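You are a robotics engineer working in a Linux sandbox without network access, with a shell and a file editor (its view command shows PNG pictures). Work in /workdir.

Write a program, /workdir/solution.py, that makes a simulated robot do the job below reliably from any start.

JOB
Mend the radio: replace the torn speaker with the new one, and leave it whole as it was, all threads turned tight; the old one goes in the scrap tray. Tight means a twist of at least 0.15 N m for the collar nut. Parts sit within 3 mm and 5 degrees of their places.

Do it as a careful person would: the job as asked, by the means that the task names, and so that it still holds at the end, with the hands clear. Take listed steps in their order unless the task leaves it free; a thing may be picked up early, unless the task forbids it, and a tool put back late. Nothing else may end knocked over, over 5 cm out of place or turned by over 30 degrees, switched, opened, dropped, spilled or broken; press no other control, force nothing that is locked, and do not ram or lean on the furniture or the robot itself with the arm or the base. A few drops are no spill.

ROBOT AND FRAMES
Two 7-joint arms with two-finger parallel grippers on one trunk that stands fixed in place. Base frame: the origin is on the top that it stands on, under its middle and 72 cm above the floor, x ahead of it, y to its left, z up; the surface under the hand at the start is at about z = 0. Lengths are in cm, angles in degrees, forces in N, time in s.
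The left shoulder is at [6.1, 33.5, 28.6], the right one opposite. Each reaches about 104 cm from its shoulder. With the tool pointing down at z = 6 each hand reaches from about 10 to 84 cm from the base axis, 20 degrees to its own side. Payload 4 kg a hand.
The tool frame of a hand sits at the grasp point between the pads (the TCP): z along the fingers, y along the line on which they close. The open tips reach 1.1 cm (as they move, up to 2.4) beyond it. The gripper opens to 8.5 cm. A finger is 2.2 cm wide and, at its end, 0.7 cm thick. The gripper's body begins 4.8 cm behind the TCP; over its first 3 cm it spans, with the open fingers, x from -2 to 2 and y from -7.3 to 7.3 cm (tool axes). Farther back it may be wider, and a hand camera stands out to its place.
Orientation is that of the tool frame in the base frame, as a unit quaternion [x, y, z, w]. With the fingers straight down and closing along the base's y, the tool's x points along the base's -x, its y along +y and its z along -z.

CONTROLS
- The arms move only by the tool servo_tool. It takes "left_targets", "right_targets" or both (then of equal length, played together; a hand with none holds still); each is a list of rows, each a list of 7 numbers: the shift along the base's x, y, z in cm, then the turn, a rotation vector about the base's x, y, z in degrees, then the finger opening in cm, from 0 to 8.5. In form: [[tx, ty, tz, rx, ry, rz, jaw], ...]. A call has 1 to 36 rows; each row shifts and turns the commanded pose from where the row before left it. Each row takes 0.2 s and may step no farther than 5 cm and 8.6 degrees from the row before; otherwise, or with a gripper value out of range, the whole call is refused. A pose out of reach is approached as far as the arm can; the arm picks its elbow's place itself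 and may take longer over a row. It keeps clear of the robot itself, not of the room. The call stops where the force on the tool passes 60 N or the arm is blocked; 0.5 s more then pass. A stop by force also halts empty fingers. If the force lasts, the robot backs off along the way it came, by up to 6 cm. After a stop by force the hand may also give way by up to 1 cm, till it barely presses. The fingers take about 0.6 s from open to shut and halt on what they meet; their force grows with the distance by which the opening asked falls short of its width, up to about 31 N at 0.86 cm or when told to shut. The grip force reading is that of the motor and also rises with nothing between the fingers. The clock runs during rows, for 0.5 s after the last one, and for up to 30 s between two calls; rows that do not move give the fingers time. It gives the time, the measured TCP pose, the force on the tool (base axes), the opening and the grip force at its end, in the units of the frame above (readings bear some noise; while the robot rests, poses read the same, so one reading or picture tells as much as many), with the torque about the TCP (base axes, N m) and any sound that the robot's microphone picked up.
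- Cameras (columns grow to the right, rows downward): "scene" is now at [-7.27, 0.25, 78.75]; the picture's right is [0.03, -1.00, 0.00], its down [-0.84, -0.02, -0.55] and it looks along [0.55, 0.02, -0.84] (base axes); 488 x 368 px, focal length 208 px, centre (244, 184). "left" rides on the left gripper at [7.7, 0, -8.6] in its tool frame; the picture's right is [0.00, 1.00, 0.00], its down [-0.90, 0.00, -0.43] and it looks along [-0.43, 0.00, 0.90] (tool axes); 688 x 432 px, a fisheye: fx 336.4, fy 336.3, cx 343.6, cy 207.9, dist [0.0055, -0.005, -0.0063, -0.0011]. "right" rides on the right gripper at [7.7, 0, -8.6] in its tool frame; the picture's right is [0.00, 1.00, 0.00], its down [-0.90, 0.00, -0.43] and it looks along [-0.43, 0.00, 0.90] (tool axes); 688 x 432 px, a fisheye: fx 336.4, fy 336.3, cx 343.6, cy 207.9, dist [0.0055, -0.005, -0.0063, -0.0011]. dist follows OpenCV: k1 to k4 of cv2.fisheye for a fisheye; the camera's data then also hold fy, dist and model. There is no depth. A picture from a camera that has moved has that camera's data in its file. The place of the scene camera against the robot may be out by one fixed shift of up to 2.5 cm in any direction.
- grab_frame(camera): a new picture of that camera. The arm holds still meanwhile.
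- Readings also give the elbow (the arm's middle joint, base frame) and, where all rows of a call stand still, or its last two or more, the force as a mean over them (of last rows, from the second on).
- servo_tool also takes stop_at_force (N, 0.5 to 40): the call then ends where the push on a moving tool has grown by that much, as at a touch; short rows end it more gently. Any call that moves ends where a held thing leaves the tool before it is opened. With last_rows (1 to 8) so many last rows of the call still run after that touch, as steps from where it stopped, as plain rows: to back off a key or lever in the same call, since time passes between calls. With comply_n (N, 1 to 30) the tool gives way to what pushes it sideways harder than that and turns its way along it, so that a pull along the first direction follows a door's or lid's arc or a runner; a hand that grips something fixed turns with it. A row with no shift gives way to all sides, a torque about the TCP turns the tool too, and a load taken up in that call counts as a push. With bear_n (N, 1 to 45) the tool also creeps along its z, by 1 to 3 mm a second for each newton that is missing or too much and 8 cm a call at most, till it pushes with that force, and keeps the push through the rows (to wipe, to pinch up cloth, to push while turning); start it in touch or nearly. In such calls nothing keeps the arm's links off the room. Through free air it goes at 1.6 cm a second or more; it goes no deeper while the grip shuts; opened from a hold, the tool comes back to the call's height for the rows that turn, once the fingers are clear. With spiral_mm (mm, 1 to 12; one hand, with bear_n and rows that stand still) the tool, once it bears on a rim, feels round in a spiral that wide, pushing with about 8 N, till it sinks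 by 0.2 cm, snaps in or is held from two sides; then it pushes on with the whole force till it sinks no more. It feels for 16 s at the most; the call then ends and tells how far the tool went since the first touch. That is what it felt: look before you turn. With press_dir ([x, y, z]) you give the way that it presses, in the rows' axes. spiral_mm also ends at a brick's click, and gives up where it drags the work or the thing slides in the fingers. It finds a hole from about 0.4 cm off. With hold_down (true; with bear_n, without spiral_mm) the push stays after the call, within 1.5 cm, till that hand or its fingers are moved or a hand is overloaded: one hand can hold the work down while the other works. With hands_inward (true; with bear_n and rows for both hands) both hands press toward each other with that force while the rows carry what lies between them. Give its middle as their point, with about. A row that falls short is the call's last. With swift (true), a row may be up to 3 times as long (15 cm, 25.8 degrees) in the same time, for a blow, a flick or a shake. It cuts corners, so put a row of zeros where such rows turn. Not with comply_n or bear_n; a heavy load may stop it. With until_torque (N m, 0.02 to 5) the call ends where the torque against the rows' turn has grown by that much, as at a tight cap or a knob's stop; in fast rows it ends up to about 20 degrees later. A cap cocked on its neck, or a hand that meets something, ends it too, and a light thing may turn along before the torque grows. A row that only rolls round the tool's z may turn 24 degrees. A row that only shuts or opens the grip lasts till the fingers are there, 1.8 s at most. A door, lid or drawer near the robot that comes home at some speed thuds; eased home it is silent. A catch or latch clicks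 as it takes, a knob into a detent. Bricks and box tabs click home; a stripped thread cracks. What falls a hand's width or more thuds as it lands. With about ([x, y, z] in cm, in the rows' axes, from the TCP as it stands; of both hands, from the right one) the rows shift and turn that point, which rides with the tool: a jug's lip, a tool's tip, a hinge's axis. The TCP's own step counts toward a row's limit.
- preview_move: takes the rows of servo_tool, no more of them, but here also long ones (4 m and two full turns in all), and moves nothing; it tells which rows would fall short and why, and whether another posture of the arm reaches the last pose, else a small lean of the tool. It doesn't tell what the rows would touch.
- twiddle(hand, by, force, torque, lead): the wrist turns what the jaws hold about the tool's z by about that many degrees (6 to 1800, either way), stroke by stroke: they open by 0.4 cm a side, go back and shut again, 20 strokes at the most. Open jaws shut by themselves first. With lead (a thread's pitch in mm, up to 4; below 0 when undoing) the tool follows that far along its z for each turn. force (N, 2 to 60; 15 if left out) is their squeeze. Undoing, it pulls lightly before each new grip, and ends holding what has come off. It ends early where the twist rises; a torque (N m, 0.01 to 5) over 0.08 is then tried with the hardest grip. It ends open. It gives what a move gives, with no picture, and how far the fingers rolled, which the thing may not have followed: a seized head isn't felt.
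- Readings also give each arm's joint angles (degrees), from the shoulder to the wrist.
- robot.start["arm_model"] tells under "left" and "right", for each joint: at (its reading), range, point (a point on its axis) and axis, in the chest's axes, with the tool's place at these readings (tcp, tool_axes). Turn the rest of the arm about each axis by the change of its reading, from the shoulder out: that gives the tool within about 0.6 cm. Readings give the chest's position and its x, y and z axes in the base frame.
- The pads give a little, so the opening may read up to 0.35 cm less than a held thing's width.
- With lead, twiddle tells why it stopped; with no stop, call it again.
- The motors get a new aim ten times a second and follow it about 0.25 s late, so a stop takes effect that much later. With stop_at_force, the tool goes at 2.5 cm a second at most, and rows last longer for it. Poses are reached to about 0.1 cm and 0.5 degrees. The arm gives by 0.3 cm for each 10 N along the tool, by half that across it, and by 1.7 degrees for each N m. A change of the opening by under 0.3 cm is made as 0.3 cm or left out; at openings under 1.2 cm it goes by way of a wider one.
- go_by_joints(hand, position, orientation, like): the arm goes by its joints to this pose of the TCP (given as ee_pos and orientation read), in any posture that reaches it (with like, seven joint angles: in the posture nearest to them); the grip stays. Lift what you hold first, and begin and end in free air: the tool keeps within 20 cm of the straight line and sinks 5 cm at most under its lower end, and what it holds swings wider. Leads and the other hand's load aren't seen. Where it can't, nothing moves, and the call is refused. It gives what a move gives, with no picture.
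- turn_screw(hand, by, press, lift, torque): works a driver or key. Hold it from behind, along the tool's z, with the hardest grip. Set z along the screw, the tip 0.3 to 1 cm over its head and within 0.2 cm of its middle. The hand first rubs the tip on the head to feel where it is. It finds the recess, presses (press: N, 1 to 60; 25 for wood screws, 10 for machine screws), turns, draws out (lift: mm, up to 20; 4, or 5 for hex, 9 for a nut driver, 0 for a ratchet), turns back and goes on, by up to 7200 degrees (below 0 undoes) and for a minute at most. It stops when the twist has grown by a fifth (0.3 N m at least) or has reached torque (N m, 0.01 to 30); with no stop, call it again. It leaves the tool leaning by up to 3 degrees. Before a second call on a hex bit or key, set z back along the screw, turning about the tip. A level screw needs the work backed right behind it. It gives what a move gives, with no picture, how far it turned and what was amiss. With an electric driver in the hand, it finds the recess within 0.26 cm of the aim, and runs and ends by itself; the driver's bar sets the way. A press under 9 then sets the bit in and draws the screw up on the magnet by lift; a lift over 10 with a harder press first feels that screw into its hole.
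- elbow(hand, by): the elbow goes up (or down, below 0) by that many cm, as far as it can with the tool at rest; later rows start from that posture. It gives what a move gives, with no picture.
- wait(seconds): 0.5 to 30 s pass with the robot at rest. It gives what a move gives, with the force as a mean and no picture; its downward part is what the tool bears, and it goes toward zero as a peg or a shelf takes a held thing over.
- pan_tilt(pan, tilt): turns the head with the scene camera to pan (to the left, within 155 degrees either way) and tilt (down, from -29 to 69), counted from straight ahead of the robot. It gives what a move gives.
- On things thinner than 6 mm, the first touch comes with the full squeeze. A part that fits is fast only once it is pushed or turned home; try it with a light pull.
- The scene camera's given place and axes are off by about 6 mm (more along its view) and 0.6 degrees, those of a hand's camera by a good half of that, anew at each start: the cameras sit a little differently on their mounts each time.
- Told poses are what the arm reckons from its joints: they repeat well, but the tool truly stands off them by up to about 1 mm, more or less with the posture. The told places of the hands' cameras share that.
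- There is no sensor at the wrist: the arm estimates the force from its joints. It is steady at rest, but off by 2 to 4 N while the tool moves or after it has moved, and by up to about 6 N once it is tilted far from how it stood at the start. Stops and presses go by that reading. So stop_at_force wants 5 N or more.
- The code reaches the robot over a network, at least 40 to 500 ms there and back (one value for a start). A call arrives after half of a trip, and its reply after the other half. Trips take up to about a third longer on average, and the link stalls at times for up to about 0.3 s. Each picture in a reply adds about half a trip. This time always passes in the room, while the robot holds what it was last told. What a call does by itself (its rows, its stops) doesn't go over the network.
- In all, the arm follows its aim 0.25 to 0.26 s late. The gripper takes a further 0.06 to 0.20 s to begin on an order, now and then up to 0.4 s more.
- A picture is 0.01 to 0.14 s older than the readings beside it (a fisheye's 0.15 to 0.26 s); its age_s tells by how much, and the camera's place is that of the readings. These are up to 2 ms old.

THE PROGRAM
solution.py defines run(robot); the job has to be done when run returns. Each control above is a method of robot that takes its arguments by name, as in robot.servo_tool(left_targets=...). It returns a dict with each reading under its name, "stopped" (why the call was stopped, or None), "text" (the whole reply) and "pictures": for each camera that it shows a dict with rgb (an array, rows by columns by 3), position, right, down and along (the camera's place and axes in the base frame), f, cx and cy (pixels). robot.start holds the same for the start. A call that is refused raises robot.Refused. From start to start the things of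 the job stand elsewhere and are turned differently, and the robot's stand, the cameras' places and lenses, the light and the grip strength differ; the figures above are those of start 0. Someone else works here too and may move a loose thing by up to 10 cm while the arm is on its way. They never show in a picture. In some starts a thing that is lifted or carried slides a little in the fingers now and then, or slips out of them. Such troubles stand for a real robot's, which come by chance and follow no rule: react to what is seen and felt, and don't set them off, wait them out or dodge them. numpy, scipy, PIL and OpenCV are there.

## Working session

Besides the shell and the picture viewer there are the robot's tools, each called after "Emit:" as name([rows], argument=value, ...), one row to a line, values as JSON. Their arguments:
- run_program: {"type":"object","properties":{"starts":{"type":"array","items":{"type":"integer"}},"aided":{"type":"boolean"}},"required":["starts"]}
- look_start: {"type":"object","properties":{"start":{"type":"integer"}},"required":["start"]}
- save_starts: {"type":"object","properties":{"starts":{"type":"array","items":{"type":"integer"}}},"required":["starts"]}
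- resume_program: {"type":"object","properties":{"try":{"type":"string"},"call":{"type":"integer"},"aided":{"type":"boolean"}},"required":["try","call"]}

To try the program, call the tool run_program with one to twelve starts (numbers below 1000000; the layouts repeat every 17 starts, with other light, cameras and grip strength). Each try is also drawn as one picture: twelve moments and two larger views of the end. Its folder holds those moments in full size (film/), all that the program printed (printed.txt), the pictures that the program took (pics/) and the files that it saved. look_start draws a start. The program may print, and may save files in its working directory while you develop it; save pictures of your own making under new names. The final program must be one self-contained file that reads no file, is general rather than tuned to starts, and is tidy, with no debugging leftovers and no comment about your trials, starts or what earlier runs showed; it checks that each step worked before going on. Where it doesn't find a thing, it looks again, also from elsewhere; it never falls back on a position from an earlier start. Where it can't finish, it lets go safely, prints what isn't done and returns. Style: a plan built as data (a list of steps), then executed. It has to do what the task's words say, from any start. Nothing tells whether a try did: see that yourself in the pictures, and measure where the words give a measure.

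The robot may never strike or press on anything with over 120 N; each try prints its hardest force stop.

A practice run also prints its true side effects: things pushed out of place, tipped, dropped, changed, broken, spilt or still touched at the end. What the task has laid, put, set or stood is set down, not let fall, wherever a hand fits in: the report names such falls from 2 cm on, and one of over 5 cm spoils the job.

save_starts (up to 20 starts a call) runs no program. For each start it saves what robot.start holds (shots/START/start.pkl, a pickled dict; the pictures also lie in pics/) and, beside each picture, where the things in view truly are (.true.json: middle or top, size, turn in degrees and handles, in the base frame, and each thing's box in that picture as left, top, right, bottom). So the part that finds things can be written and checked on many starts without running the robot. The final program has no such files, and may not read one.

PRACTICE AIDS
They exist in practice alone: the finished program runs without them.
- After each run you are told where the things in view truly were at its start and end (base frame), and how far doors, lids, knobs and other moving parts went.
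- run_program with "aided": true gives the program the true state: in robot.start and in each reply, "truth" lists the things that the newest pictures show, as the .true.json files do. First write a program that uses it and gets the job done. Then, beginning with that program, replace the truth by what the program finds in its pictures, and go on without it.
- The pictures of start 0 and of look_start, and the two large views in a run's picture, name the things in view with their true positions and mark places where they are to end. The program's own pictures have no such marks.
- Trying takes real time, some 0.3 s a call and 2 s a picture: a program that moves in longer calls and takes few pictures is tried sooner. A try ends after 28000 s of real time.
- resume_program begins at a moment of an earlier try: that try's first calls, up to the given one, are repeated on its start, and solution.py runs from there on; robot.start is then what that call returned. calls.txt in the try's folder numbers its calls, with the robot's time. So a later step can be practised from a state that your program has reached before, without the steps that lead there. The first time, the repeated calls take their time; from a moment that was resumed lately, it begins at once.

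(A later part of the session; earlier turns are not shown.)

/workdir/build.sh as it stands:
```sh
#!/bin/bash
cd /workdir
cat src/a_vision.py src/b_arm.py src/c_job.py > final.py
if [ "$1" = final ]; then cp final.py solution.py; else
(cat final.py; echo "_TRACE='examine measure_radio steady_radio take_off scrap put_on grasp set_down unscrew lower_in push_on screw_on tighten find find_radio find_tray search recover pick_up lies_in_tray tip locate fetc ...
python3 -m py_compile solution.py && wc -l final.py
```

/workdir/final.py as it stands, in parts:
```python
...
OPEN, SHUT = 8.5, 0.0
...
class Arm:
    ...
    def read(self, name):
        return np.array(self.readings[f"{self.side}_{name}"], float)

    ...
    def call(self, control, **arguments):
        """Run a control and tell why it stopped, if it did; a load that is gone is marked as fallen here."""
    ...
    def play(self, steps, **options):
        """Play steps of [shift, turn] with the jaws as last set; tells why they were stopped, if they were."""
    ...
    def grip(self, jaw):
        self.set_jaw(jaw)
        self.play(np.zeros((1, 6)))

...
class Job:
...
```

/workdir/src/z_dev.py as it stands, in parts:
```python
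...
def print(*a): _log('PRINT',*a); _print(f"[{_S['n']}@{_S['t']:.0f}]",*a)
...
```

```bash
cd /workdir && cut -c1-220 runs/032_start106/log.txt | sed -n 1,75p
```

```text
  # 1 953 r servo 1 [0. 0. 0. 0.]  -> [44.77, 11.28, 8.91] [-1.9 -0.3  0.2] F [0.2, -0.1, -0.7] Tz 0.1 gap 3.83 0.1 J7 90.8   
  # 2 954 r servo 2 [0. 0. 4. 0.]  -> [44.74, 11.28, 12.87] [-1.9 -0.3  0.2] F [-0.1, 0.2, -1.2] Tz 0.04 gap 3.83 0.1 J7 92.5   
  # 3 955 r servo 1 [-2.57  0.    3.04  1.95]  -> [42.17, 11.23, 15.94] [ 0.3 -0.1 -0.1] F [1.0, 0.3, -1.5] Tz -0.15 gap 3.83 0.1 J7 91.8   
  # 4 PIC right
        TRUE new speaker (42.2, 20.9, 3.6) -135.0 0
        TRUE radio front (42.2, 16.8, 6.5) -91.0 0
        TRUE collar nut (39.5, 11.3, 6.8) 15.0 0
        TRUE radio knob (30.7, 10.1, 2.1) -90.0 0
        TRUE collar nut (44.7, 11.3, 6.8) 46.0 0
        TRUE radio knob (42.1, 1.5, 2.1) -90.0 0
        TRUE torn speaker (46.6, -13.0, 3.0) -91.0 0
        TRUE radio case (42.5, 16.9, 5.1) -91.0 0
        TRUE scrap tray (46.5, -13.0, 2.6) -90.0 0
PRINT before [([39.5, 11.3, 6.8], 15.0), ([44.7, 11.3, 6.8], 46.0)]
  # 5 956 r servo 2 [ -2.67   0.07  -3.03 -15.34]  -> [39.54, 11.27, 12.87] [-15.4   0.2  -0.1] F [0.6, 0.7, -0.9] Tz 0.22 gap 3.83 0.1 J7 71.7   
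  # 6 957 r servo 2 [-0.04  0.03 -1.56  0.4 ]  -> [39.49, 11.43, 11.37] [-14.8  -0.2   0.1] F [0.4, 0.3, -0.1] Tz 0.11 gap 3.83 0.2 J7 71.3   
  # 7 958 r servo 2 [ 0.01 -0.13 -0.06 -0.18]  -> [39.48, 11.3, 11.3] [-14.8   0.3  -0. ] F [-0.1, 0.1, -0.9] Tz 0.11 gap 3.83 0.1 J7 71.7   
  # 8 960 r servo 5 [ 0.02  0.   -2.39  0.  ]  -> [39.49, 11.25, 8.84] [-14.8   0.3  -0.2] F [0.4, 1.2, 0.0] Tz 0.18 gap 3.83 0.1 J7 70.8   
  # 9 961 r servo 1 [0. 0. 0. 0.]  -> [39.5, 11.34, 8.9] [-14.8   0.4   0.1] F [1.0, 2.9, 0.2] Tz 0.1 gap 2.59 29.7 J7 70.8   
  # 10 963 r servo 3 [ 0.  0.  0. -1.]  -> [39.48, 11.33, 8.9] [-15.5   0.2   0.3] F [0.8, 2.9, 0.0] Tz 0.29 gap 2.59 29.7 J7 70.0   
  # 11 964 r servo 3 [ 0.  0.  0. -1.]  -> [39.45, 11.33, 8.9] [-16.8   0.2   0.3] F [0.9, 3.0, -0.2] Tz 0.19 gap 2.59 29.5 J7 68.7   
  # 12 965 r servo 3 [ 0.  0.  0. -1.]  -> [39.47, 11.33, 8.89] [-17.6   0.    0.1] F [1.0, 4.3, -1.0] Tz 0.23 gap 2.59 29.6 J7 67.5   
  # 13 966 r servo 3 [ 0.  0.  0. -1.]  -> [39.45, 11.33, 8.89] [-18.5   0.1   0.2] F [-0.1, 3.6, -0.9] Tz 0.23 gap 2.59 30.1 J7 66.6   
  # 14 968 r servo 3 [ 0.  0.  0. -1.]  -> [39.47, 11.32, 8.89] [-19.9   0.1  -0. ] F [0.6, 4.2, -0.3] Tz 0.01 gap 2.59 30.3 J7 65.5   
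  # 15 969 r servo 3 [ 0.  0.  0. -1.]  -> [39.46, 11.32, 8.88] [-20.7   0.    0.2] F [0.1, 3.6, 0.1] Tz 0.12 gap 2.59 30.1 J7 64.6   
  # 16 970 r servo 3 [ 0.  0.  0. -1.]  -> [39.48, 11.31, 8.88] [-21.6   0.3   0.2] F [-1.3, 3.1, 0.8] Tz 0.14 gap 2.56 29.5 J7 63.8   
  # 17 972 r servo 3 [ 0.  0.  0. -1.]  -> [39.49, 11.31, 8.88] [-22.7   0.1  -0. ] F [-0.6, 1.8, -0.2] Tz 0.07 gap 2.56 30.1 J7 62.8   
  # 18 973 r servo 3 [ 0.  0.  0. -1.]  -> [39.49, 11.31, 8.88] [-23.8   0.1  -0. ] F [-0.3, 0.1, -0.2] Tz -0.04 gap 2.56 29.2 J7 61.8   
  # 19 974 r servo 3 [ 0.  0.  0. -1.]  -> [39.49, 11.31, 8.88] [-25.1   0.1  -0. ] F [0.0, 0.0, 0.2] Tz 0.03 gap 2.56 30.1 J7 60.6   
  # 20 976 r servo 3 [ 0.  0.  0. -1.]  -> [39.48, 11.31, 8.88] [-26.    0.1  -0. ] F [-0.1, 0.4, -0.2] Tz -0.03 gap 2.56 29.3 J7 59.8   
  # 21 977 r servo 3 [ 0.  0.  0. -1.]  -> [39.47, 11.31, 8.88] [-27.1   0.1   0.1] F [0.6, 2.6, -0.8] Tz -0.08 gap 2.52 29.8 J7 58.7   
  # 22 978 r servo 3 [ 0.  0.  0. -1.]  -> [39.47, 11.31, 8.88] [-27.7   0.2   0.2] F [-0.9, 1.5, -1.0] Tz 0.06 gap 2.52 29.4 J7 58.1   
  # 23 979 r servo 3 [ 0.  0.  0. -1.]  -> [39.48, 11.3, 8.88] [-28.7   0.2   0.2] F [-0.2, 0.1, -0.6] Tz 0.0 gap 2.52 30.3 J7 57.2   
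PRINT gap 2.52 turn/torque [(-0.7, 0.19), (-2.0, 0.09), (-2.8, 0.13), (-3.7, 0.13), (-5.1, -0.09), (-5.9, 0.02), (-6.7, 0.04), (-7.9, -0.03), (-8.9, -0.14), (-10.3, -0.07), (-11.2, -0.13), (-12.3, -0.18), (-12.8, -0.04),
  # 24 981 r servo 1 [0. 0. 0. 0.]  -> [39.48, 11.3, 8.9] [-28.7   0.2   0.2] F [-0.4, -0.3, -0.6] Tz -0.06 gap 3.73 0.1 J7 57.1   
  # 25 982 r servo 2 [0.02 0.   4.01 0.  ]  -> [39.54, 11.24, 12.98] [-28.8   0.2   0.3] F [0.5, 0.9, -1.5] Tz -0.17 gap 3.73 0.1 J7 58.7   
  # 26 983 r servo 2 [ 5.16  0.06 -0.07 13.82]  -> [44.61, 11.4, 12.81] [-15.1   0.1  -0.5] F [-0.8, 0.8, -0.9] Tz 0.07 gap 3.73 0.0 J7 80.3   
  # 27 984 r servo 2 [ 0.09 -0.1  -1.5   0.06]  -> [44.81, 11.19, 11.3] [-15.1   0.    0. ] F [-0.3, 1.0, -0.9] Tz 0.14 gap 3.73 0.1 J7 79.4   
  # 28 985 r servo 2 [-0.11  0.11  0.01  0.06]  -> [44.63, 11.32, 11.32] [-15.1   0.    0. ] F [-0.6, 0.5, -0.8] Tz 0.06 gap 3.73 0.1 J7 79.2   
  # 29 986 r servo 2 [ 0.07 -0.02 -0.01  0.06]  -> [44.74, 11.33, 11.33] [-15.1   0.    0. ] F [-0.5, 0.4, -1.2] Tz 0.03 gap 3.73 0.2 J7 79.4   
  # 30 988 r servo 5 [-0.04 -0.03 -2.42  0.  ]  -> [44.69, 11.28, 8.9] [-15.1   0.    0. ] F [-0.2, -0.2, -0.1] Tz 0.17 gap 3.73 0.0 J7 78.5   
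  # 31 989 r servo 1 [0. 0. 0. 0.]  -> [44.68, 11.26, 8.97] [-15.2  -0.   -0.1] F [-0.2, -0.7, 0.4] Tz 0.21 gap 2.59 29.7 J7 78.5   
  # 32 990 r servo 3 [ 0.  0.  0. -1.]  -> [44.68, 11.26, 8.97] [-15.6  -0.   -0.1] F [0.3, 0.0, -0.3] Tz 0.32 gap 2.59 30.2 J7 78.1   
  # 33 992 r servo 3 [ 0.  0.  0. -1.]  -> [44.66, 11.27, 8.97] [-16.6  -0.1  -0.1] F [0.4, 0.8, 0.0] Tz 0.27 gap 2.59 29.9 J7 77.0   
  # 34 993 r servo 3 [ 0.  0.  0. -1.]  -> [44.65, 11.27, 8.97] [-17.7  -0.1  -0.1] F [0.3, 0.6, -0.3] Tz 0.29 gap 2.59 30.0 J7 76.0   
  # 35 994 r servo 3 [ 0.  0.  0. -1.]  -> [44.65, 11.27, 8.96] [-18.6  -0.1  -0.1] F [1.0, -0.1, 0.0] Tz 0.3 gap 2.59 29.8 J7 75.1   
  # 36 995 r servo 3 [ 0.  0.  0. -1.]  -> [44.64, 11.26, 8.96] [-19.8   0.    0.2] F [0.4, -0.2, -0.1] Tz 0.33 gap 2.59 29.6 J7 73.9   
  # 37 997 r servo 3 [ 0.  0.  0. -1.]  -> [44.64, 11.27, 8.96] [-20.7  -0.1   0. ] F [0.4, 0.8, 0.6] Tz 0.19 gap 2.56 29.5 J7 72.9   
  # 38 998 r servo 3 [ 0.  0.  0. -1.]  -> [44.64, 11.27, 8.96] [-21.8  -0.1   0.1] F [0.4, 0.5, -0.6] Tz 0.13 gap 2.56 29.7 J7 72.0   
  # 39 999 r servo 3 [ 0.  0.  0. -1.]  -> [44.64, 11.27, 8.96] [-22.8  -0.1   0.1] F [0.3, 1.2, -0.7] Tz 0.1 gap 2.56 29.6 J7 71.0   
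  # 40 1001 r servo 3 [ 0.  0.  0. -1.]  -> [44.63, 11.27, 8.96] [-23.9  -0.1   0.1] F [-0.3, 0.2, -0.7] Tz 0.23 gap 2.56 30.0 J7 70.0   
  # 41 1002 r servo 3 [ 0.  0.  0. -1.]  -> [44.63, 11.27, 8.96] [-25.   -0.1   0.1] F [0.7, 0.9, -0.7] Tz 0.06 gap 2.56 29.7 J7 68.6   
  # 42 1003 r servo 3 [ 0.  0.  0. -1.]  -> [44.64, 11.27, 8.96] [-26.   -0.1   0. ] F [0.5, 1.1, -1.1] Tz 0.13 gap 2.52 29.9 J7 67.6   
  # 43 1004 r servo 3 [ 0.  0.  0. -1.]  -> [44.63, 11.27, 8.96] [-26.8  -0.2   0.1] F [0.1, 0.0, -1.0] Tz 0.22 gap 2.52 29.6 J7 66.8   
  # 44 1006 r servo 3 [ 0.  0.  0. -1.]  -> [44.65, 11.27, 8.96] [-27.7  -0.1   0. ] F [-3.1, -0.5, -1.2] Tz 0.14 gap 2.52 29.8 J7 66.1   
  # 45 1007 r servo 3 [ 0.  0.  0. -1.]  -> [44.67, 11.26, 8.96] [-28.6  -0.1   0. ] F [-0.3, -0.6, -1.1] Tz 0.31 gap 2.52 30.0 J7 65.3   
PRINT gap 2.52 turn/torque [(-0.5, 0.11), (-1.4, 0.06), (-2.5, 0.08), (-3.5, 0.09), (-4.6, 0.12), (-5.6, -0.02), (-6.6, -0.08), (-7.7, -0.11), (-8.7, 0.02), (-9.8, -0.15), (-10.8, -0.08), (-11.6, 0.01), (-12.5, -0.07), (
  # 46 1008 r servo 1 [0. 0. 0. 0.]  -> [44.67, 11.26, 8.99] [-29.1  -0.1   0. ] F [0.1, 0.4, -1.0] Tz 0.13 gap 3.73 0.0 J7 64.7   
  # 47 1009 r servo 1 [0.03 0.04 3.92 0.  ]  -> [44.65, 11.34, 12.88] [-29.1  -0.1   0.1] F [0.6, 0.2, -0.9] Tz 0.06 gap 3.73 0.0 J7 66.5   
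  # 48 1010 r servo 4 [-2.48 -0.06  3.03 29.07]  -> [42.26, 11.23, 15.86] [ 0.3 -0.1  0.1] F [0.8, 0.8, -0.8] Tz -0.13 gap 3.73 0.1 J7 92.0   
  # 49 PIC right
        TRUE collar nut (44.7, 11.2, 6.8) 46.0 0
PRINT after [([39.5, 11.3, 6.8], 15.0), ([44.7, 11.2, 6.8], 46.0)]
```

```bash
cd /workdir && grep -h "twidd" runs/02[789]_*/log.txt | cut -c1-330 | head -30
```

```text
  # 391 782 r twidd 0  {'hand': 'right', 'by': 240, 'force': 20, 'torque': 0.27, 'lead': 1.0} -> [39.58, 11.18, 8.84] [ 0.3 -0.1  0.1] F [0.2, 0.8, 1.6] Tz -0.04 gap 3.84 0.0 J7 89.1   STOP the twist at the wrist rose to the torque asked for
  # 392 794 r twidd 0  {'hand': 'right', 'by': 240, 'force': 20, 'torque': 0.27, 'lead': 1.0} -> [39.58, 11.17, 8.88] [-0.1 -0.3  0.1] F [0.3, 1.4, 1.5] Tz -0.11 gap 3.84 0.1 J7 88.7   STOP the twist at the wrist rose to the torque asked for
  # 450 936 r twidd 0  {'hand': 'right', 'by': 240, 'force': 20, 'torque': 0.27, 'lead': 1.0} -> [44.87, 11.21, 8.87] [-0.5 -0.2 -0.1] F [-1.5, 0.8, 1.7] Tz -0.09 gap 3.84 0.1 J7 92.2   STOP the twist at the wrist rose to the torque asked for
  # 451 960 r twidd 0  {'hand': 'right', 'by': 240, 'force': 20, 'torque': 0.27, 'lead': 1.0} -> [44.64, 11.29, 8.79] [148.7  -0.1  -0.1] F [-1.4, 1.7, 0.9] Tz -0.15 gap 3.84 0.0 J7 -75.4   
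  # 452 971 r twidd 0  {'hand': 'right', 'by': 240, 'force': 20, 'torque': 0.24, 'lead': 1.0} -> [44.65, 11.29, 8.79] [147.    0.   -0.3] F [-0.4, 0.4, 0.9] Tz -0.15 gap 3.84 0.1 J7 -76.9   STOP the twist at the wrist rose to the torque asked for
  # 473 895 r twidd 0  {'hand': 'right', 'by': 240, 'force': 20, 'torque': 0.27, 'lead': 1.0} -> [39.68, 11.35, 8.72] [ 0.7 -0.3 -0.1] F [-1.0, 1.0, -0.7] Tz 0.12 gap 3.83 0.1 J7 89.9   STOP the twist at the wrist rose to the torque asked for
  # 474 906 r twidd 0  {'hand': 'right', 'by': 240, 'force': 20, 'torque': 0.27, 'lead': 1.0} -> [39.66, 11.34, 8.72] [ 0.1 -0.6  0.1] F [-1.3, 1.6, 0.0] Tz 0.07 gap 3.83 0.0 J7 89.4   STOP the twist at the wrist rose to the torque asked for
  # 533 1083 r twidd 0  {'hand': 'right', 'by': 240, 'force': 20, 'torque': 0.27, 'lead': 1.0} -> [45.06, 11.32, 8.82] [-1.3 -0.3  0. ] F [-1.4, 2.8, -0.6] Tz 0.16 gap 3.83 0.1 J7 95.8   STOP the twist at the wrist rose to the torque asked for
  # 534 1095 r twidd 0  {'hand': 'right', 'by': 240, 'force': 20, 'torque': 0.27, 'lead': 1.0} -> [45.09, 11.3, 8.83] [-4.  -0.6  0.2] F [-2.3, 1.0, 0.2] Tz 0.1 gap 3.83 0.1 J7 93.2   STOP the twist at the wrist rose to the torque asked for
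  # 407 753 r twidd 0  {'hand': 'right', 'by': 240, 'force': 20, 'torque': 0.27, 'lead': 1.0} -> [39.57, 11.27, 8.88] [ 2.7  0.1 -0.1] F [1.0, -0.8, -2.8] Tz -0.14 gap 3.8 0.1 J7 92.4   STOP the twist at the wrist rose to the torque asked for
  # 408 764 r twidd 0  {'hand': 'right', 'by': 240, 'force': 20, 'torque': 0.27, 'lead': 1.0} -> [39.61, 11.26, 8.93] [0.5 0.  0. ] F [-0.7, -1.4, -2.8] Tz -0.18 gap 3.8 0.0 J7 90.6   STOP the twist at the wrist rose to the torque asked for
  # 468 900 r twidd 0  {'hand': 'right', 'by': 240, 'force': 20, 'torque': 0.27, 'lead': 1.0} -> [44.78, 11.26, 8.93] [ 2.1 -0.1 -0.1] F [-0.4, 0.0, -1.8] Tz 0.0 gap 3.8 0.1 J7 94.7   STOP the twist at the wrist rose to the torque asked for
  # 469 912 r twidd 0  {'hand': 'right', 'by': 240, 'force': 20, 'torque': 0.27, 'lead': 1.0} -> [44.83, 11.25, 8.98] [ 1.1 -0.2 -0. ] F [0.7, -1.6, -3.5] Tz -0.13 gap 3.8 0.0 J7 93.9   STOP the twist at the wrist rose to the torque asked for
  # 435 973 r twidd 0  {'hand': 'right', 'by': 240, 'force': 20, 'torque': 0.27, 'lead': 1.0} -> [39.6, 11.3, 8.77] [ 1.7 -0.1 -0. ] F [1.0, -0.6, 0.2] Tz 0.17 gap 3.83 0.0 J7 91.2   STOP the twist at the wrist rose to the torque asked for
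  # 436 985 r twidd 0  {'hand': 'right', 'by': 240, 'force': 20, 'torque': 0.27, 'lead': 1.0} -> [39.61, 11.29, 8.85] [-1.1 -0.3  0.1] F [0.2, -1.3, -0.4] Tz -0.04 gap 3.83 0.1 J7 88.7   STOP the twist at the wrist rose to the torque asked for
  # 494 1145 r twidd 0  {'hand': 'right', 'by': 240, 'force': 20, 'torque': 0.27, 'lead': 1.0} -> [44.87, 11.27, 8.73] [ 1.9 -0.1 -0. ] F [0.7, -1.6, 1.1] Tz -0.05 gap 3.83 0.1 J7 94.8   STOP the twist at the wrist rose to the torque asked for
  # 495 1157 r twidd 0  {'hand': 'right', 'by': 240, 'force': 20, 'torque': 0.27, 'lead': 1.0} -> [44.88, 11.26, 8.72] [-1.  -0.3  0.1] F [0.3, -0.8, 0.5] Tz -0.01 gap 3.83 0.0 J7 91.9   STOP the twist at the wrist rose to the torque asked for
  # 668 1308 r twidd 0  {'hand': 'right', 'by': 240, 'force': 20, 'torque': 0.27, 'lead': 1.0} -> [38.97, 11.68, 8.8] [-9.3 -0.4 -0.2] F [0.3, -0.2, -3.5] Tz 0.03 gap 3.78 0.0 J7 78.8   STOP the twist at the wrist rose to the torque asked for
  # 669 1321 r twidd 0  {'hand': 'right', 'by': 240, 'force': 20, 'torque': 0.27, 'lead': 1.0} -> [38.92, 11.71, 8.84] [-33.8  -0.5   0. ] F [0.7, -2.3, -2.7] Tz -0.01 gap 3.84 0.0 J7 56.7   STOP the twist at the wrist rose to the torque asked for
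  # 732 1484 r twidd 0  {'hand': 'right', 'by': 240, 'force': 20, 'torque': 0.27, 'lead': 1.0} -> [44.03, 11.15, 8.75] [-32.5  -0.5  -0.1] F [1.3, -1.1, -2.2] Tz 0.1 gap 3.84 0.0 J7 61.3   STOP the twist at the wrist rose to the torque asked for
  # 733 1496 r twidd 0  {'hand': 'right', 'by': 240, 'force': 20, 'torque': 0.27, 'lead': 1.0} -> [44.11, 11.13, 8.76] [-34.   -0.7   0.1] F [0.7, -0.4, -3.3] Tz 0.16 gap 3.84 0.0 J7 60.1   STOP the twist at the wrist rose to the torque asked for
  # 417 823 r twidd 0  {'hand': 'right', 'by': 240, 'force': 20, 'torque': 0.27, 'lead': 1.0} -> [39.17, 11.73, 8.86] [-0.9  0.1 -0. ] F [0.1, 0.8, -1.0] Tz -0.19 gap 3.84 0.0 J7 88.2   STOP the twist at the wrist rose to the torque asked for
  # 418 845 r twidd 0  {'hand': 'right', 'by': 240, 'force': 20, 'torque': 0.27, 'lead': 1.0} -> [39.18, 11.68, 8.88] [-61.8  -0.3   0.2] F [0.3, 0.1, -1.7] Tz -0.14 gap 3.84 0.0 J7 33.7   STOP the twist at the wrist rose to the torque asked for
  # 479 988 r twidd 0  {'hand': 'right', 'by': 240, 'force': 20, 'torque': 0.27, 'lead': 1.0} -> [44.38, 11.66, 8.78] [-165.2    0.1    0.2] F [-1.6, 0.6, -1.1] Tz -0.13 gap 3.81 0.1 J7 -37.6   
  # 480 1000 r twidd 0  {'hand': 'right', 'by': 240, 'force': 20, 'torque': 0.27, 'lead': 1.0} -> [44.36, 11.63, 8.78] [179.7   0.3  -0.1] F [-1.8, -0.9, -0.5] Tz -0.13 gap 3.96 0.0 J7 -50.4   STOP the twist at the wrist rose to the torque asked for
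  # 481 1022 r twidd 0  {'hand': 'right', 'by': 240, 'force': 20, 'torque': 0.24, 'lead': 1.0} -> [44.31, 11.65, 8.81] [117.7   0.1  -0.3] F [0.0, -0.7, -0.9] Tz -0.18 gap 3.84 0.1 J7 -102.8   STOP the twist at the wrist rose to the torque asked for
  # 389 784 r twidd 0  {'hand': 'right', 'by': 240, 'force': 20, 'torque': 0.27, 'lead': 1.0} -> [39.64, 11.1, 8.81] [-2.5 -0.1  0.1] F [-0.1, -2.0, 1.0] Tz -0.07 gap 3.88 0.1 J7 86.6   STOP the twist at the wrist rose to the torque asked for
  # 390 796 r twidd 0  {'hand': 'right', 'by': 240, 'force': 20, 'torque': 0.27, 'lead': 1.0} -> [39.63, 11.1, 8.75] [117.8  -0.1  -0.1] F [-0.1, -1.4, 1.1] Tz -0.16 gap 3.84 0.0 J7 -105.5   
  # 391 807 r twidd 0  {'hand': 'right', 'by': 240, 'force': 20, 'torque': 0.24, 'lead': 1.0} -> [39.61, 11.11, 8.75] [117.1  -0.2  -0.1] F [-0.5, -3.1, 1.9] Tz 0.01 gap 3.84 0.1 J7 -106.0   STOP the twist at the wrist rose to the torque asked for
  # 449 962 r twidd 0  {'hand': 'right', 'by': 240, 'force': 20, 'torque': 0.27, 'lead': 1.0} -> [44.82, 11.06, 8.85] [-0.3 -0.3  0. ] F [0.8, -2.1, 2.4] Tz 0.0 gap 3.84 0.1 J7 94.1   STOP the twist at the wrist rose to the torque asked for
```

```bash
cd /workdir && cat > dev/xp.py <<'EOF'

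def _run(robot):
    job=Job(robot); arm=job.right; arm.jaw=SHUT
    def nuts():
        r=robot.grab_frame(camera='right')
        return [(t['centre'],t.get('yaw')) for t in r.get('truth',[]) if 'nut' in t['name']]
    def tq(n=14):
        v=[]
        for _ in range(n): arm.call('wait',seconds=0.5); v.append(arm.read('ft_torque')[2])
        return np.mean(v),np.std(v)/np.sqrt(n)
    print('before',arm.angles,nuts())
    for k in range(2):
        arm.call('twiddle',hand='right',by=240,force=20,torque=0.27,lead=1.0)
        print(arm.readings['text'][:330].replace('\n',' '),arm.angles,nuts())
    for by in (3,5,7):
        arm.grip(SHUT); g=arm.gap
        arm.play([[0,0,0,0,0,-1.0]]*by)
        a=tq(); g2=arm.gap; arm.grip(3.7); b=tq()
        print('by',by,'gap',g,g2,'twist %.3f +- %.3f'%(a[0]-b[0],np.hypot(a[1],b[1])),nuts())
        arm.play([[0,0,0,0,0,by]])
EOF
./build.sh dev dev/xp.py
```

```text
1239 final.py
```

Emit:
resume_program(try="runs/031_start106", call=393, aided=true)

```text
start 106: the program ran to its end; ended at 908 s after 104 calls; force stops 0; side effects: rd front is still touched; picture: runs/033_start106/film.png
truly, at the start (base frame, cm): new speaker middle [50.1, 34.4, 2.7], turned -136.0 degrees; radio front middle [42.0, 17.0, 6.5], turned -90.0 degrees; collar nut middle [39.4, 11.4, 6.8], turned -90.0 degrees; radio knob middle [39.4, 11.4, 8.6], turned -90.0 degrees; collar nut middle [44.6, 11.4, 6.8], turned -90.0 degrees; radio knob middle [44.6, 11.4, 8.6], turned -90.0 degrees; scrap tray top [46.5, -13.0, 1.6], turned -90.0 degrees; scrap tray middle [46.5, -13.0, 2.6], turned -90.0 degrees; radio case middle [42.4, 17.0, 5.1], turned -90.0 degrees; teal work mat middle [38.0, 17.0, 0.6], turned -90.0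 degrees; radio leaflet middle [67.5, 17.0, 13.3], turned -90.0 degrees; glue tube middle [63.0, 45.0, 4.2], turned -90.0 degrees
truly, at the end (base frame, cm): new speaker middle [42.2, 20.9, 3.6], turned -135.0 degrees; radio front middle [42.2, 16.8, 6.5], turned -91.0 degrees; collar nut middle [39.5, 11.3, 6.8], turned 13.0 degrees; radio knob middle [30.7, 10.1, 2.1], turned -90.0 degrees; collar nut middle [35.8, -0.8, 1.8], turned 60.0 degrees; radio knob middle [42.1, 1.5, 2.1], turned -90.0 degrees; torn speaker middle [46.6, -13.0, 3.0], turned -91.0 degrees; scrap tray top [46.5, -13.0, 1.6], turned -90.0 degrees; radio case middle [42.5, 16.9, 5.1], turned -91.0 degrees; teal work mat middle [38.0, 17.0, 0.6], turned -90.0 degrees; radio leaflet middle [67.5, 17.0, 13.3], turned -90.0 degrees; scrap tray middle [46.5, -13.0, 2.6], turned -90.0 degrees; glue tube middle [63.0, 45.0, 4.2], turned -90.0 degrees; flux bottle middle [73.5, 42.7, 4.7], turned -90.0 degrees; supplies mat middle [68.0, 49.5, 0.6], turned -90.0 degrees; solder tube middle [73.5, 49.5, 4.7], turned -90.0 degrees
[1@0] before [74.47 -0.02 -0.16] [([39.5, 11.4, 6.8], 89.0), ([35.8, -0.8, 1.8], 60.0)]
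[3@782] t: 782.1 left_ee_pos: [42.12, 22.69, 8.71] left_orientation: [0.669, 0.658, -0.244, 0.244] left_ft_force: [2.7, 1.7, 28.6] left_mean force: [2.64, 1.78, 28.58] left_still pressing with: 28 left_ft_torque: [-0.06, 0.12, -0.28] left_finger_gap: 0.0 left_gripper_force: 19.9 left_joint angles: [-34.7, 42.5, -27.6, 119.5, -36.5, 37.1 [ 0.46 -0.46 -0.12] [([39.5, 11.4, 6.8], 16.0), ([35.8, -0.8, 1.8], 60.0)]
[5@794] t: 794.0 left_ee_pos: [42.12, 22.68, 8.71] left_orientation: [0.669, 0.658, -0.244, 0.244] left_ft_force: [2.8, 1.6, 28.5] left_mean force: [2.77, 1.58, 28.57] left_still pressing with: 28 left_ft_torque: [-0.05, 0.12, -0.3] left_finger_gap: 0.0 left_gripper_force: 20.0 left_joint angles: [-34.7, 42.5, -27.6, 119.5, -36.5, 37.1, [-3.44 -0.57  0.02] [([39.5, 11.4, 6.8], 15.0), ([35.8, -0.8, 1.8], 60.0)]
[37@831] by 3 gap 2.52 2.56 twist 0.156 +- 0.027 [([39.5, 11.4, 6.8], 14.0), ([35.8, -0.8, 1.8], 60.0)]
[70@868] by 5 gap 2.52 2.56 twist 0.129 +- 0.017 [([39.5, 11.3, 6.8], 14.0), ([35.8, -0.8, 1.8], 60.0)]
[103@906] by 7 gap 2.52 2.56 twist 0.100 +- 0.024 [([39.5, 11.3, 6.8], 13.0), ([35.8, -0.8, 1.8], 60.0)]
```

```bash
cd /workdir && ls dev; grep -l "twiddle" e*.py dev/*.py; grep -n "torque" e*.py dev/*.py | cut -c1-220 | head -40; ls runs | awk -F_ '{print $1}' | uniq -c | tr '\n' ' '
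```

```text
body.py
body_blur.py
bundle.py
crop.py
draw.py
ds.py
eb.py
ev.py
geo.py
lg.py
mkres.py
parts.py
samples.pkl
samples.py
t1.py
t10.py
t11.py
t12.py
t13.py
t14.py
t15.py
t2.py
t3.py
t4.py
t5.py
t6.py
t7.py
t8.py
t9.py
x1.py
x2.py
x3.py
x4.py
x5.py
x6.py
xp.py
xr.py
e11.py
e12.py
e4.py
dev/x1.py
dev/x3.py
dev/xp.py
e10.py:28:        b.call('servo_tool',right_targets=[[0,0,0,0,0,0,0]]+[[0,0,-0.1/15,0,0,-24,0]]*10,until_torque=0.2); b.show(h,f'turn {i}')
e11.py:7:    r=b.call('twiddle',hand=h,by=60,lead=1,torque=0.25); b.show(h,'tw'); b.look(h,('nut',))
e12.py:7:    r=b.call('twiddle',hand=h,by=60,lead=1,torque=0.25); b.show(h,'tw'); b.look(h,('nut',))
dev/x1.py:23:        rep=r.twiddle(hand='right',by=240,force=20,torque=tq,lead=1); arm.readings.update(rep); arm.load=None
dev/x3.py:21:            st=arm.call('twiddle',hand='right',by=240,force=20,torque=0.27,lead=1); res.append((arm.readings['fingers rolled'],arm.readings['strokes'],'rose' in str(st)))
dev/xp.py:9:        for _ in range(n): arm.call('wait',seconds=0.5); v.append(arm.read('ft_torque')[2])
dev/xp.py:13:        arm.call('twiddle',hand='right',by=240,force=20,torque=0.27,lead=1.0)
      1 002       1 003       1 004       1 005       1 006       1 007       1 008       1 009       1 010       1 011       1 012       1 013       1 014       1 015       6 016       4 017       2 018      12 019       8 020       1 021       1 022       3 023       4 024       4 025       6 026       8 027       6 028       6 029       1 030      10 031       1 032       1 033 
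```

```bash
cd /workdir && cat dev/x1.py dev/x3.py; for r in 017 018 021 022; do for d in runs/${r}_*; do echo "== $d"; cut -c1-260 $d/printed.txt | head -40; done; done
```

```text
def run(robot):
    r=_Proxy(robot); job=Job(r); arm=job.right
    for a,*b in PLAN[:4]:
        for _ in range(3):
            try: getattr(job,a)(*b); break
            except Mishap as e: print(e)
    part=job.parts['near nut']; job.find_radio(arm)
    point=point_of(job.seat_of(part),part.grip)
    def loosen(tag):
        y=arm.angles[0]; T=[job.twist(arm)]
        for _ in range(12): arm.roll(2.5); T.append(job.twist(arm))
        print(tag,'loosen',np.array(T)-T[0]); arm.roll(60)
    def flat():
        best=None
        for y in (-45,-35,-25):
            job.regrip(arm,part,point,job.radio[YAW]+y); g=arm.gap
            if best is None or g<best[0]: best=(g,y)
        job.regrip(arm,part,point,job.radio[YAW]+best[1])
    job.grasp(arm,part,job.seat_of(part),job.radio[YAW]-45)
    loosen('orig')
    for tq in (0.2,0.25):
        rep=r.twiddle(hand='right',by=240,force=20,torque=tq,lead=1); arm.readings.update(rep); arm.load=None
        print(tq,rep['text'].split('\n')[0][:500],{k:v for k,v in rep.items() if not k.startswith(('left','right','chest','head','text','pictures','truth'))})
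        flat(); loosen('twiddle')
    job.regrip(arm,part,point,job.radio[YAW]+45)
    T=[job.twist(arm)]
    for _ in range(40): arm.roll(-5); T.append(job.twist(arm))
    print('cam',np.array(T)-T[0]); flat(); loosen('cam')
    job.regrip(arm,part,point,job.radio[YAW]+45); arm.roll(-150)
    arm.grip(3.6); arm.rise(job.travel)
    part=job.parts['near knob']; job.find_radio(arm); job.find(arm,part); job.grasp(arm,part,part.pose,-15)
    point=point_of(job.seat_of(part),part.grip); h=job.carry_height(part)
    arm.go([*arm.position[:2],h],[*point[:2],h],angles=[-15],still=1)
    shift,_=job.offset_in_hand(arm,part,arm.look()); point=point-shift
    for off in (0.3,0.2,0.1,0):
        arm.align(point+[off,0,2.0],[-15]); arm.feel(point-0.3*UP,force=7); a=arm.position-point
        arm.play(np.zeros((2,6)),bear_n=18)
        print('knob',off,a,arm.position-point,arm.read('ft_force'),arm.readings.get('heard'))
        arm.play([[0,0,0.3,0,0,0]]*8); print('   ',arm.readings.get('heard'))

def run(robot):
    r=_Proxy(robot); job=Job(r); arm=job.right
    rng=np.random.default_rng(int(abs(sum(robot.start['right_ee_pos'])*1000+robot.start['pictures']['scene']['rgb'].sum())))
    def do(steps):
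        for a,*b in steps:
            for _ in range(3):
                try: getattr(job,a)(*b); break
                except Mishap as e: print(e)
    def truth(n):
        T=r.grab_frame(camera='right')['truth']
        return [t['yaw'] for t in T if t['name']==n and t['centre'][0]<42.9]
    do(PLAN[:5])
    part=job.parts['near nut']; job.find_radio(arm)
    point=point_of(job.seat_of(part),part.grip); out=[]
    for k in range(4):
        job.grasp(arm,part,job.seat_of(part),job.radio[YAW]-45); arm.roll(rng.uniform(40,110)); arm.load=None
        if k%2: job.regrip(arm,part,point,rng.uniform(0,60))
        res=[]
        for j in range(1+k//2):
            st=arm.call('twiddle',hand='right',by=240,force=20,torque=0.27,lead=1); res.append((arm.readings['fingers rolled'],arm.readings['strokes'],'rose' in str(st)))
        arm.jaw=3.8; arm.rise(job.travel); job.look_at(arm,point,16); out.append((res,truth('collar nut'),truth('radio front')))
    print(out)
    do(PLAN[5:10])
    F=open('drops.txt','w')
    def drop(name,over,seated=False):
        part=job.parts[name]; a=job.use(part.side)
        try:
            if seated: job.find_radio(a); job.grasp(a,part,job.seat_of(part),0)
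            else: job.find(a,part); job.grasp(a,part,part.pose,-15 if name!='front' else part.pose[YAW])
            h=job.carry_height(part); p=np.r_[(point_of(job.radio,part.seat) if over is None else np.array(over))[:2]+rng.normal(0,0.8,2),h+(1 if over is None else -1)]
            tilt=rng.choice([0,25,45,55]) if name!='front' else 0
            a.rise(h,step=1.5); a.go([*p[:2],h+1],p,angles=[rng.uniform(-130,-50) if tilt else -15*(name!='front'),tilt if part.side=='right' else -tilt*0.8])
            if name=='front': a.go(a.position+turn(0).apply(part.grip)*[1,1,0])
            a.grip(min(8.5,part.width+3)); a.rise(17); n0=_S['n']; a.go(a.position,angles=[-10])
            files=[]
            for d,z in (((0,0),26),((0,-8),17),((0,8),17),((-6,0),17)):
                job.look_at(a,p+[*d,0],z,-10 if part.side=='left' else 0); files.append(_S['n'])
            T=[t for t in r.grab_frame(camera=a.side)['truth'] if any(w in t['name'] for w in _WATCH)]
            F.write(_json.dumps(dict(name=name,side=a.side,at=p.tolist(),tilt=int(tilt),calls=files,state=_json.loads(_dump(job)),truth=T))+'\n'); F.flush()
            part.pose=None
        except (Mishap,GiveUp) as e: print(name,e); a.grip(8.5); a.rise(17)
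    mode=rng.integers(2)
    drop('torn speaker',None if rng.random()<0.75 else (33,-14),True)
    drop('new speaker',(42,38))
    drop('ring',None if rng.random()<0.4 else (50,0))
    if mode: drop('front',None)
    else: do([('put_on','front')])
    drop('near knob',None); drop('far nut',None); drop('near nut',(29,0)); drop('far knob',(36,-6))
    job.clear_hands()
== runs/017_start1
[172@333] let_go_of_radio : the left arm didn't get there (out of reach)
[444@763] let_go_of_radio : the left arm didn't get there (out of reach)
[487@832] The radio is mended.
== runs/017_start2
[173@361] let_go_of_radio : the left arm didn't get there (out of reach)
[481@879] let_go_of_radio : the left arm didn't get there (out of reach)
[519@946] The radio is mended.
== runs/017_start5
[175@350] let_go_of_radio : the left arm didn't get there (out of reach)
[385@663] put_on far nut: the far nut slipped out
[403@685] put_on far nut: the right arm didn't get there (stopped in row 6 (right hand): the force on the tool passed its limit at 71 N (the readings are from after the stop); the commanded pose is now the measured one)
[415@698] put_on far nut: the right arm didn't get there (stopped in row 6 (right hand): the force on the tool passed its limit at 74 N (the readings are from after the stop); the commanded pose is now the measured one)
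[427@710] put_on far nut: the right arm didn't get there (stopped in row 5 (right hand): the force on the tool passed its limit at 72 N (the readings are from after the stop); the commanded pose is now the measured one)
[439@724] put_on far nut: the right arm didn't get there (stopped in row 6 (right hand): the force on the tool passed its limit at 74 N (the readings are from after the stop); the commanded pose is now the measured one)
[439@724] Stopped: too many attempts. Not done: put_on far nut; let_go_of_radio; put_on near knob; put_on far knob; clear_hands
== runs/017_start7
[14@24] survey : the pictures of the radio disagree
[184@359] let_go_of_radio : the left arm didn't get there (out of reach)
[282@486] put_on front: the fingers missed the front
[301@510] put_on front: the front has slid in the fingers
[469@807] let_go_of_radio : the left arm didn't get there (out of reach)
[510@865] The radio is mended.
== runs/018_start2
[67@100] orig loosen [ 0.   -0.17 -0.33 -0.27 -0.26 -0.27 -0.15  0.02  0.03 -0.07 -0.15 -0.12 -0.27]
[69@115] 0.2 t: 115.0 {'stopped': 'the twist at the wrist rose to the torque asked for', 't': 115.0, 'fingers rolled': 73.0, 'strokes': 3}
[93@141] twiddle loosen [ 0.   -0.01  0.07  0.02  0.15  0.18  0.15  0.23  0.11  0.08  0.22  0.2   0.11]
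[95@157] 0.25 t: 156.8 {'stopped': 'the twist at the wrist rose to the torque asked for', 't': 156.8, 'fingers rolled': 79.0, 'strokes': 3}
[119@182] twiddle loosen [ 0.   -0.22  0.07 -0.03 -0.12 -0.13  0.06  0.27  0.09  0.1   0.14  0.07  0.1 ]
[163@225] cam [ 0.   -0.05  0.04 -0.11 -0.13  0.06 -0.06 -0.09 -0.01  0.06  0.04  0.15  0.06 -0.09 -0.06 -0.12  0.14  0.16  0.19  0.14  0.09  0.31  0.    0.03 -0.04  0.21  0.21  0.22  0.16  0.12  0.01  0.07  0.28  0.23  0.21  0.08 -0.12 -0.04  0.26  0.22  0.17
[187@253] cam loosen [ 0.   -0.1  -0.13 -0.27 -0.14 -0.16 -0.15 -0.05 -0.1   0.05  0.06 -0.06 -0.04]
[210@286] knob 0.3 [ 0.15 -0.02  1.06] [ 0.17 -0.02  1.09] [-3.6 -5.5 17.1] None
[211@288]     None
[215@293] knob 0.2 [ 0.14 -0.01  1.07] [0.15 0.01 1.09] [-3.4 -4.1 15.9] None
[216@296]     None
[219@300] knob 0.1 [0.08 0.03 1.16] [0.11 0.02 1.13] [-2.  -3.4 15.1] None
[220@302]     None
[224@307] knob 0 [ 0.03 -0.02  1.13] [ 0.08 -0.    1.08] [-3.5 -4.1 17.4] None
[225@310]     None
== runs/018_start7
[67@90] orig loosen [ 0.   -0.13  0.01 -0.08 -0.05 -0.05  0.    0.01  0.1  -0.18  0.04 -0.03  0.  ]
[69@106] 0.2 t: 105.5 {'stopped': 'the twist at the wrist rose to the torque asked for', 't': 105.5, 'fingers rolled': 73.0, 'strokes': 3}
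[93@127] twiddle loosen [ 0.   -0.08  0.01 -0.08  0.04  0.03  0.08  0.    0.08  0.04  0.04 -0.05  0.03]
[95@142] 0.25 t: 142.2 {'stopped': 'the twist at the wrist rose to the torque asked for', 't': 142.2, 'fingers rolled': 73.0, 'strokes': 3}
[119@164] twiddle loosen [ 0.   -0.23 -0.26 -0.2  -0.09 -0.06 -0.1  -0.15 -0.11 -0.19 -0.11 -0.25 -0.07]
[163@199] cam [0.   0.28 0.15 0.22 0.25 0.32 0.2  0.17 0.14 0.22 0.24 0.16 0.16 0.23 0.21 0.25 0.23 0.51 0.48 0.4  0.72 0.51 0.73 0.62 0.44 0.42 0.34 0.48 0.72 0.62 0.28 0.44 0.21 0.46 0.71 0.66 0.59 0.27 0.22 0.4  0.68]
[187@223] cam loosen [ 0.   -0.33 -0.49 -0.66 -0.62 -0.57 -0.48 -0.53 -0.43 -0.42 -0.45 -0.2  -0.36]
[212@253] knob 0.3 [0.1  0.04 1.12] [0.15 0.06 0.19] [-1.6  0.3  2.4] None
[213@255]     None
[218@262] knob 0.2 [0.03 0.05 0.08] [ 0.09  0.06 -0.07] [-2.5 -3.1 15.2] snap
[219@264]     None
Traceback (most recent call last):
  File "solution.py", line 859, in run
    arm.align(point+[off,0,2.0],[-15]); arm.feel(point-0.3*UP,force=7); a=arm.position-point
    ~~~~~~~~~^^^^^^^^^^^^^^^^^^^^^^^^^
  File "solution.py", line 285, in align
    self.go(point, angles=angles, step=2.0, still=1)
    ~~~~~~~^^^^^^^^^^^^^^^^^^^^^^^^^^^^^^^^^^^^^^^^^
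  File "solution.py", line 280, in go
    raise Mishap(f"the {self.side} arm didn't get there ({stopped or 'out of reach'})")
<run_path>.Mishap: the right arm didn't get there (out of reach)
== runs/021_start0
(31, -12) -90 -35:0.1/0/F2 -35:0.1/0/F2 -42:0.2/0/F2 0:0.1/0/F0 55:0.1/1/F1 55:0.1/0/F2 62:0.1/0/F1 68:0.1/0/F1 [-46.0, 75.0, -50.0, 140.0, 35.0, -5.0, 74.0]
(31, -12) -120 -35:0.1/0/F2 -35:0.1/0/F1 -42:0.1/0/F2 0:0.0/0/F1 55:0.1/35/F2 55:3.3/35/F2 62:3.3/42/F2 68:3.3/48/F2 the right arm didn't get there (out of reach) [22.0, 25.0, -11.0, 145.0, 37.0, -8.0, -9.0]
(31, -12) -150 -35:0.1/0/F0 -35:0.1/0/F2 -42:0.1/0/F1 0:0.1/0/F1 55:0.1/37/F1 55:3.2/37/F1 62:3.2/44/F1 68:3.2/50/F1 the right arm didn't get there (out of reach) [56.0, 24.0, 16.0, 145.0, 29.0, -6.0, -42.0]
(31, -12) -165 -35:0.1/0/F1 -35:0.1/0/F0 -42:0.1/0/F1 0:0.1/1/F2 55:0.0/36/F2 55:3.1/35/F2 62:3.2/42/F2 68:3.2/48/F2 the right arm didn't get there (out of reach) [71.0, 26.0, 27.0, 145.0, 2.0, -5.0, -36.0]
(31, -12) 70 -35:2.4/8/F1 -35:5.9/8/F1 -42:5.8/14/F1 0:0.0/0/F3 55:0.1/0/F2 55:0.1/0/F3 62:0.0/0/F2 68:0.1/0/F3 [28.0, 77.0, -52.0, 79.0, 45.0, 108.0, 158.0]
(33, -2) -90 -35:0.1/0/F2 -35:0.1/0/F2 -42:0.1/1/F1 0:0.1/0/F1 55:0.1/0/F2 55:0.0/0/F1 62:0.1/0/F2 68:0.0/0/F2 [-17.0, 66.0, -38.0, 136.0, 50.0, -27.0, 42.0]
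(33, -2) -120 -35:0.1/0/F2 -35:1.0/6/F19 None [-17.0, 66.0, -38.0, 136.0, 50.0, -27.0, 42.0]
(33, -2) -150 -35:0.1/0/F1 -35:0.0/0/F1 -42:0.1/0/F1 0:0.1/0/F2 55:0.1/19/F1 55:3.2/19/F2 62:3.1/25/F0 68:3.1/31/F1 [82.0, 36.0, 26.0, 145.0, -10.0, -29.0, -25.0]
(33, -2) -165 -35:0.1/1/F1 -35:0.1/0/F1 -42:0.1/0/F1 0:0.0/0/F2 55:0.1/0/F2 55:0.1/0/F1 62:0.1/1/F2 68:0.0/1/F2 [100.0, 60.0, 21.0, 143.0, -49.0, -49.0, -34.0]
(33, -2) 70 -35:0.1/0/F1 -35:0.1/0/F1 -42:0.1/4/F1 0:0.0/0/F1 55:0.1/1/F3 55:0.7/3/F17 None [42.0, 76.0, -39.0, 57.0, 37.0, 111.0, 171.0]
== runs/022_start0
[(2.3, 0, np.float64(3.58), 0, 127), (2.3, -30, np.float64(3.82), 1, 108), (2.3, 30, np.float64(3.84), 2, 137), (2.3, 60, np.float64(3.34), 0, 133), (5.0, 0, np.float64(3.31), 2, 127), (5.0, -30, np.float64(3.56), 1, 109), (5.0, 30, np.float64(3.55), 1, 137), 
[([-100.0, 28.0, -0.0], [30.1, -9.9, 6.1]), ([-60.0, 60.0, -0.0], [30.1, -10.1, 4.9])]
(32, 42) -90 -30:0.1/0/F1 -30:0.1/0/F2 [-39, 39, 6, 124, -36, 45, -14] 0:0.1/0/F2 60:0.1/0/F5 60:0.1/0/F4 [73, 75, 55, 131, -10, 28, -110]
(32, 42) -120 -30:0.1/0/F1 -30:0.1/0/F1 [-16, 43, 25, 115, -32, 59, 4] 0:0.1/0/F2 60:0.1/48/F2 60:3.5/48/F2 [21, 22, 38, 145, -27, 10, -20]
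(32, 42) -170 -30:0.0/0/F1 -30:0.0/0/F1 [4, 46, 30, 111, -16, 59, 26] 0:0.0/0/F1 60:0.0/51/F1 60:3.5/51/F1 [-14, 18, 9, 145, -35, 9, 48]
(42, 44) -90 -30:0.1/0/F2 -30:0.1/0/F2 [-20, 46, 25, 107, -46, 63, -15] 0:0.1/0/F2 60:0.0/0/F5 60:0.1/0/F5 [66, 83, 67, 117, -24, 36, -89]
(42, 44) -120 -30:0.1/0/F1 -30:0.1/0/F1 [-11, 51, 30, 96, -36, 72, -1] 0:0.1/0/F2 60:0.1/0/F4 60:0.1/0/F4 [60, 70, 42, 141, -58, -25, -45]
(42, 44) -170 -30:0.1/0/F1 -30:0.1/0/F2 [3, 54, 31, 90, -19, 73, 24] 0:0.1/0/F2 60:0.0/32/F1 60:3.5/32/F1 [-56, 36, -47, 145, -44, -29, 57]
```

```bash
cd /workdir && for d in runs/019_* runs/020_*; do grep -h "^\[.*\[(\[(" $d/printed.txt | cut -c1-420; done; grep -h "Traceback" runs/019_*/printed.txt | head -3; cat e11.py e12.py | head -40
```

```text
[132@228] [([(73.0, 3, True)], [-94.0], [-90.0]), ([(31.0, 2, True)], [-97.0], [-90.0]), ([(32.0, 2, True), (2.0, 2, True)], [-97.0], [-90.0]), ([(49.0, 2, True), (2.0, 2, True)], [-97.0], [-90.0])]
[129@258] [([(41.0, 2, True)], [-90.0], [-90.0]), ([(73.0, 3, True)], [-93.0], [-90.0]), ([(41.0, 2, True), (2.0, 2, True)], [-99.0], [-90.0]), ([(2.0, 2, True), (2.0, 2, True)], [-98.0], [-90.0])]
[129@233] [([(99.0, 3, True)], [-92.0], [-90.0]), ([(73.0, 3, True)], [-91.0], [-90.0]), ([(52.0, 2, True), (2.0, 2, True)], [-100.0], [-90.0]), ([(21.0, 2, True), (1.0, 2, True)], [-97.0], [-90.0])]
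[130@237] [([(98.0, 3, True)], [-96.0], [-90.0]), ([(22.0, 2, True)], [-94.0], [-90.0]), ([(73.0, 3, True), (2.0, 2, True)], [-97.0], [-90.0]), ([(43.0, 2, True), (2.0, 2, True)], [-96.0], [-90.0])]
[127@226] [([(53.0, 2, True)], [-92.0], [-90.0]), ([(240.0, 2, False)], [-98.0], [-90.0]), ([(31.0, 2, True), (2.0, 2, True)], [-96.0], [-90.0]), ([(60.0, 3, True), (2.0, 2, True)], [-96.0], [-90.0])]
[130@280] [([(99.0, 3, True)], [-94.0], [-90.0]), ([(126.0, 3, True)], [-96.0], [-90.0]), ([(21.0, 2, True), (129.0, 5, True)], [-98.0], [-90.0]), ([(73.0, 3, True), (1.0, 2, True)], [-96.0], [-90.0])]
[151@283] [([(73.0, 3, True)], [-94.0], [-90.0]), ([(61.0, 3, True)], [-95.0], [-90.0]), ([(99.0, 3, True), (2.0, 2, True)], [-97.0], [-90.0]), ([(18.0, 2, True), (0.0, 2, True)], [-97.0], [-90.0])]
[127@239] [([(73.0, 3, True)], [-92.0], [-90.0]), ([(73.0, 3, True)], [-101.0], [-90.0]), ([(11.0, 2, True), (1.0, 2, True)], [-98.0], [-90.0]), ([(61.0, 3, True), (2.0, 2, True)], [-93.0], [-90.0])]
def run(robot):
    b=B(robot); b.jaw['left']=0; b.jaw['right']=0
    L,R='left','right'; h=R
    for i in range(10):
        b.call('servo_tool',right_targets=[[0,0,0,0,0,-4,0]]); b.show(h,'step'); b.look(h,('nut',))
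    b.call('servo_tool',right_targets=[[0,0,0,0,0,-10,0]]*9); b.show(h,'more'); b.look(h,('nut',))
    r=b.call('twiddle',hand=h,by=60,lead=1,torque=0.25); b.show(h,'tw'); b.look(h,('nut',))
    b.move(h,[39.5,11.4,14],ori(0),jaw=3.8); 
    b.move(h,[30,0,14]); b.move(h,[30,0,4.1]); b.grip(h,0); b.show(h,'knob'); b.move(h,[30,0,14]); 
    if b.st['right_finger_gap']<2: return
    c=np.array([39.55,11.4,0])
    b.move(h,c+[0,0,14]); b.look(h,('knob',))
    for dx in (0.4,0.25,0.12,0):
        b.move(h,c+[dx,0,12.3]); b.move(h,c+[dx,0,10.2],step=0.3,stop_at_force=7); b.show(h,f'dx {dx}'); b.look(h,('knob',))
        if b.pos(h)[2]<11.3: break
        b.move(h,b.pos(h)+[0,0,0.5])
    for f in (8,14,20):
        b.call('servo_tool',right_targets=[[0]*7]*3,bear_n=f); b.show(h,f'press {f}'); b.look(h,('knob',))
def run(robot):
    b=B(robot); b.jaw['left']=0; b.jaw['right']=3.8
    L,R='left','right'; h=R
    b.call('servo_tool',right_targets=[[0,0,0,0,0,20,3.6]]*10); b.grip(h,0)
    for i in range(12):
        b.call('servo_tool',right_targets=[[0,0,0,0,0,-18,0]]+[[0]*7]*2); b.show(h,'step'); b.look(h,('nut',))
    r=b.call('twiddle',hand=h,by=60,lead=1,torque=0.25); b.show(h,'tw'); b.look(h,('nut',))
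    b.move(h,[39.5,11.4,14],jaw=3.8); b.move(h,R=ori(-60)); b.move(h,[30,0,14],ori(0)); b.move(h,[30,0,4.1]); b.grip(h,0); b.show(h,'knob'); b.move(h,[30,0,14]); 
    if b.st['right_finger_gap']<2: return
    c=np.array([39.55,11.4,0])
    b.move(h,c+[0,0,14]); b.move(h,c+[0.1,0.1,12.1]); 
    r=b.call('servo_tool',right_targets=[[0]*7]*2,bear_n=18,spiral_mm=3); b.show(h,f'spiral'); b.look(h,('knob',))
```

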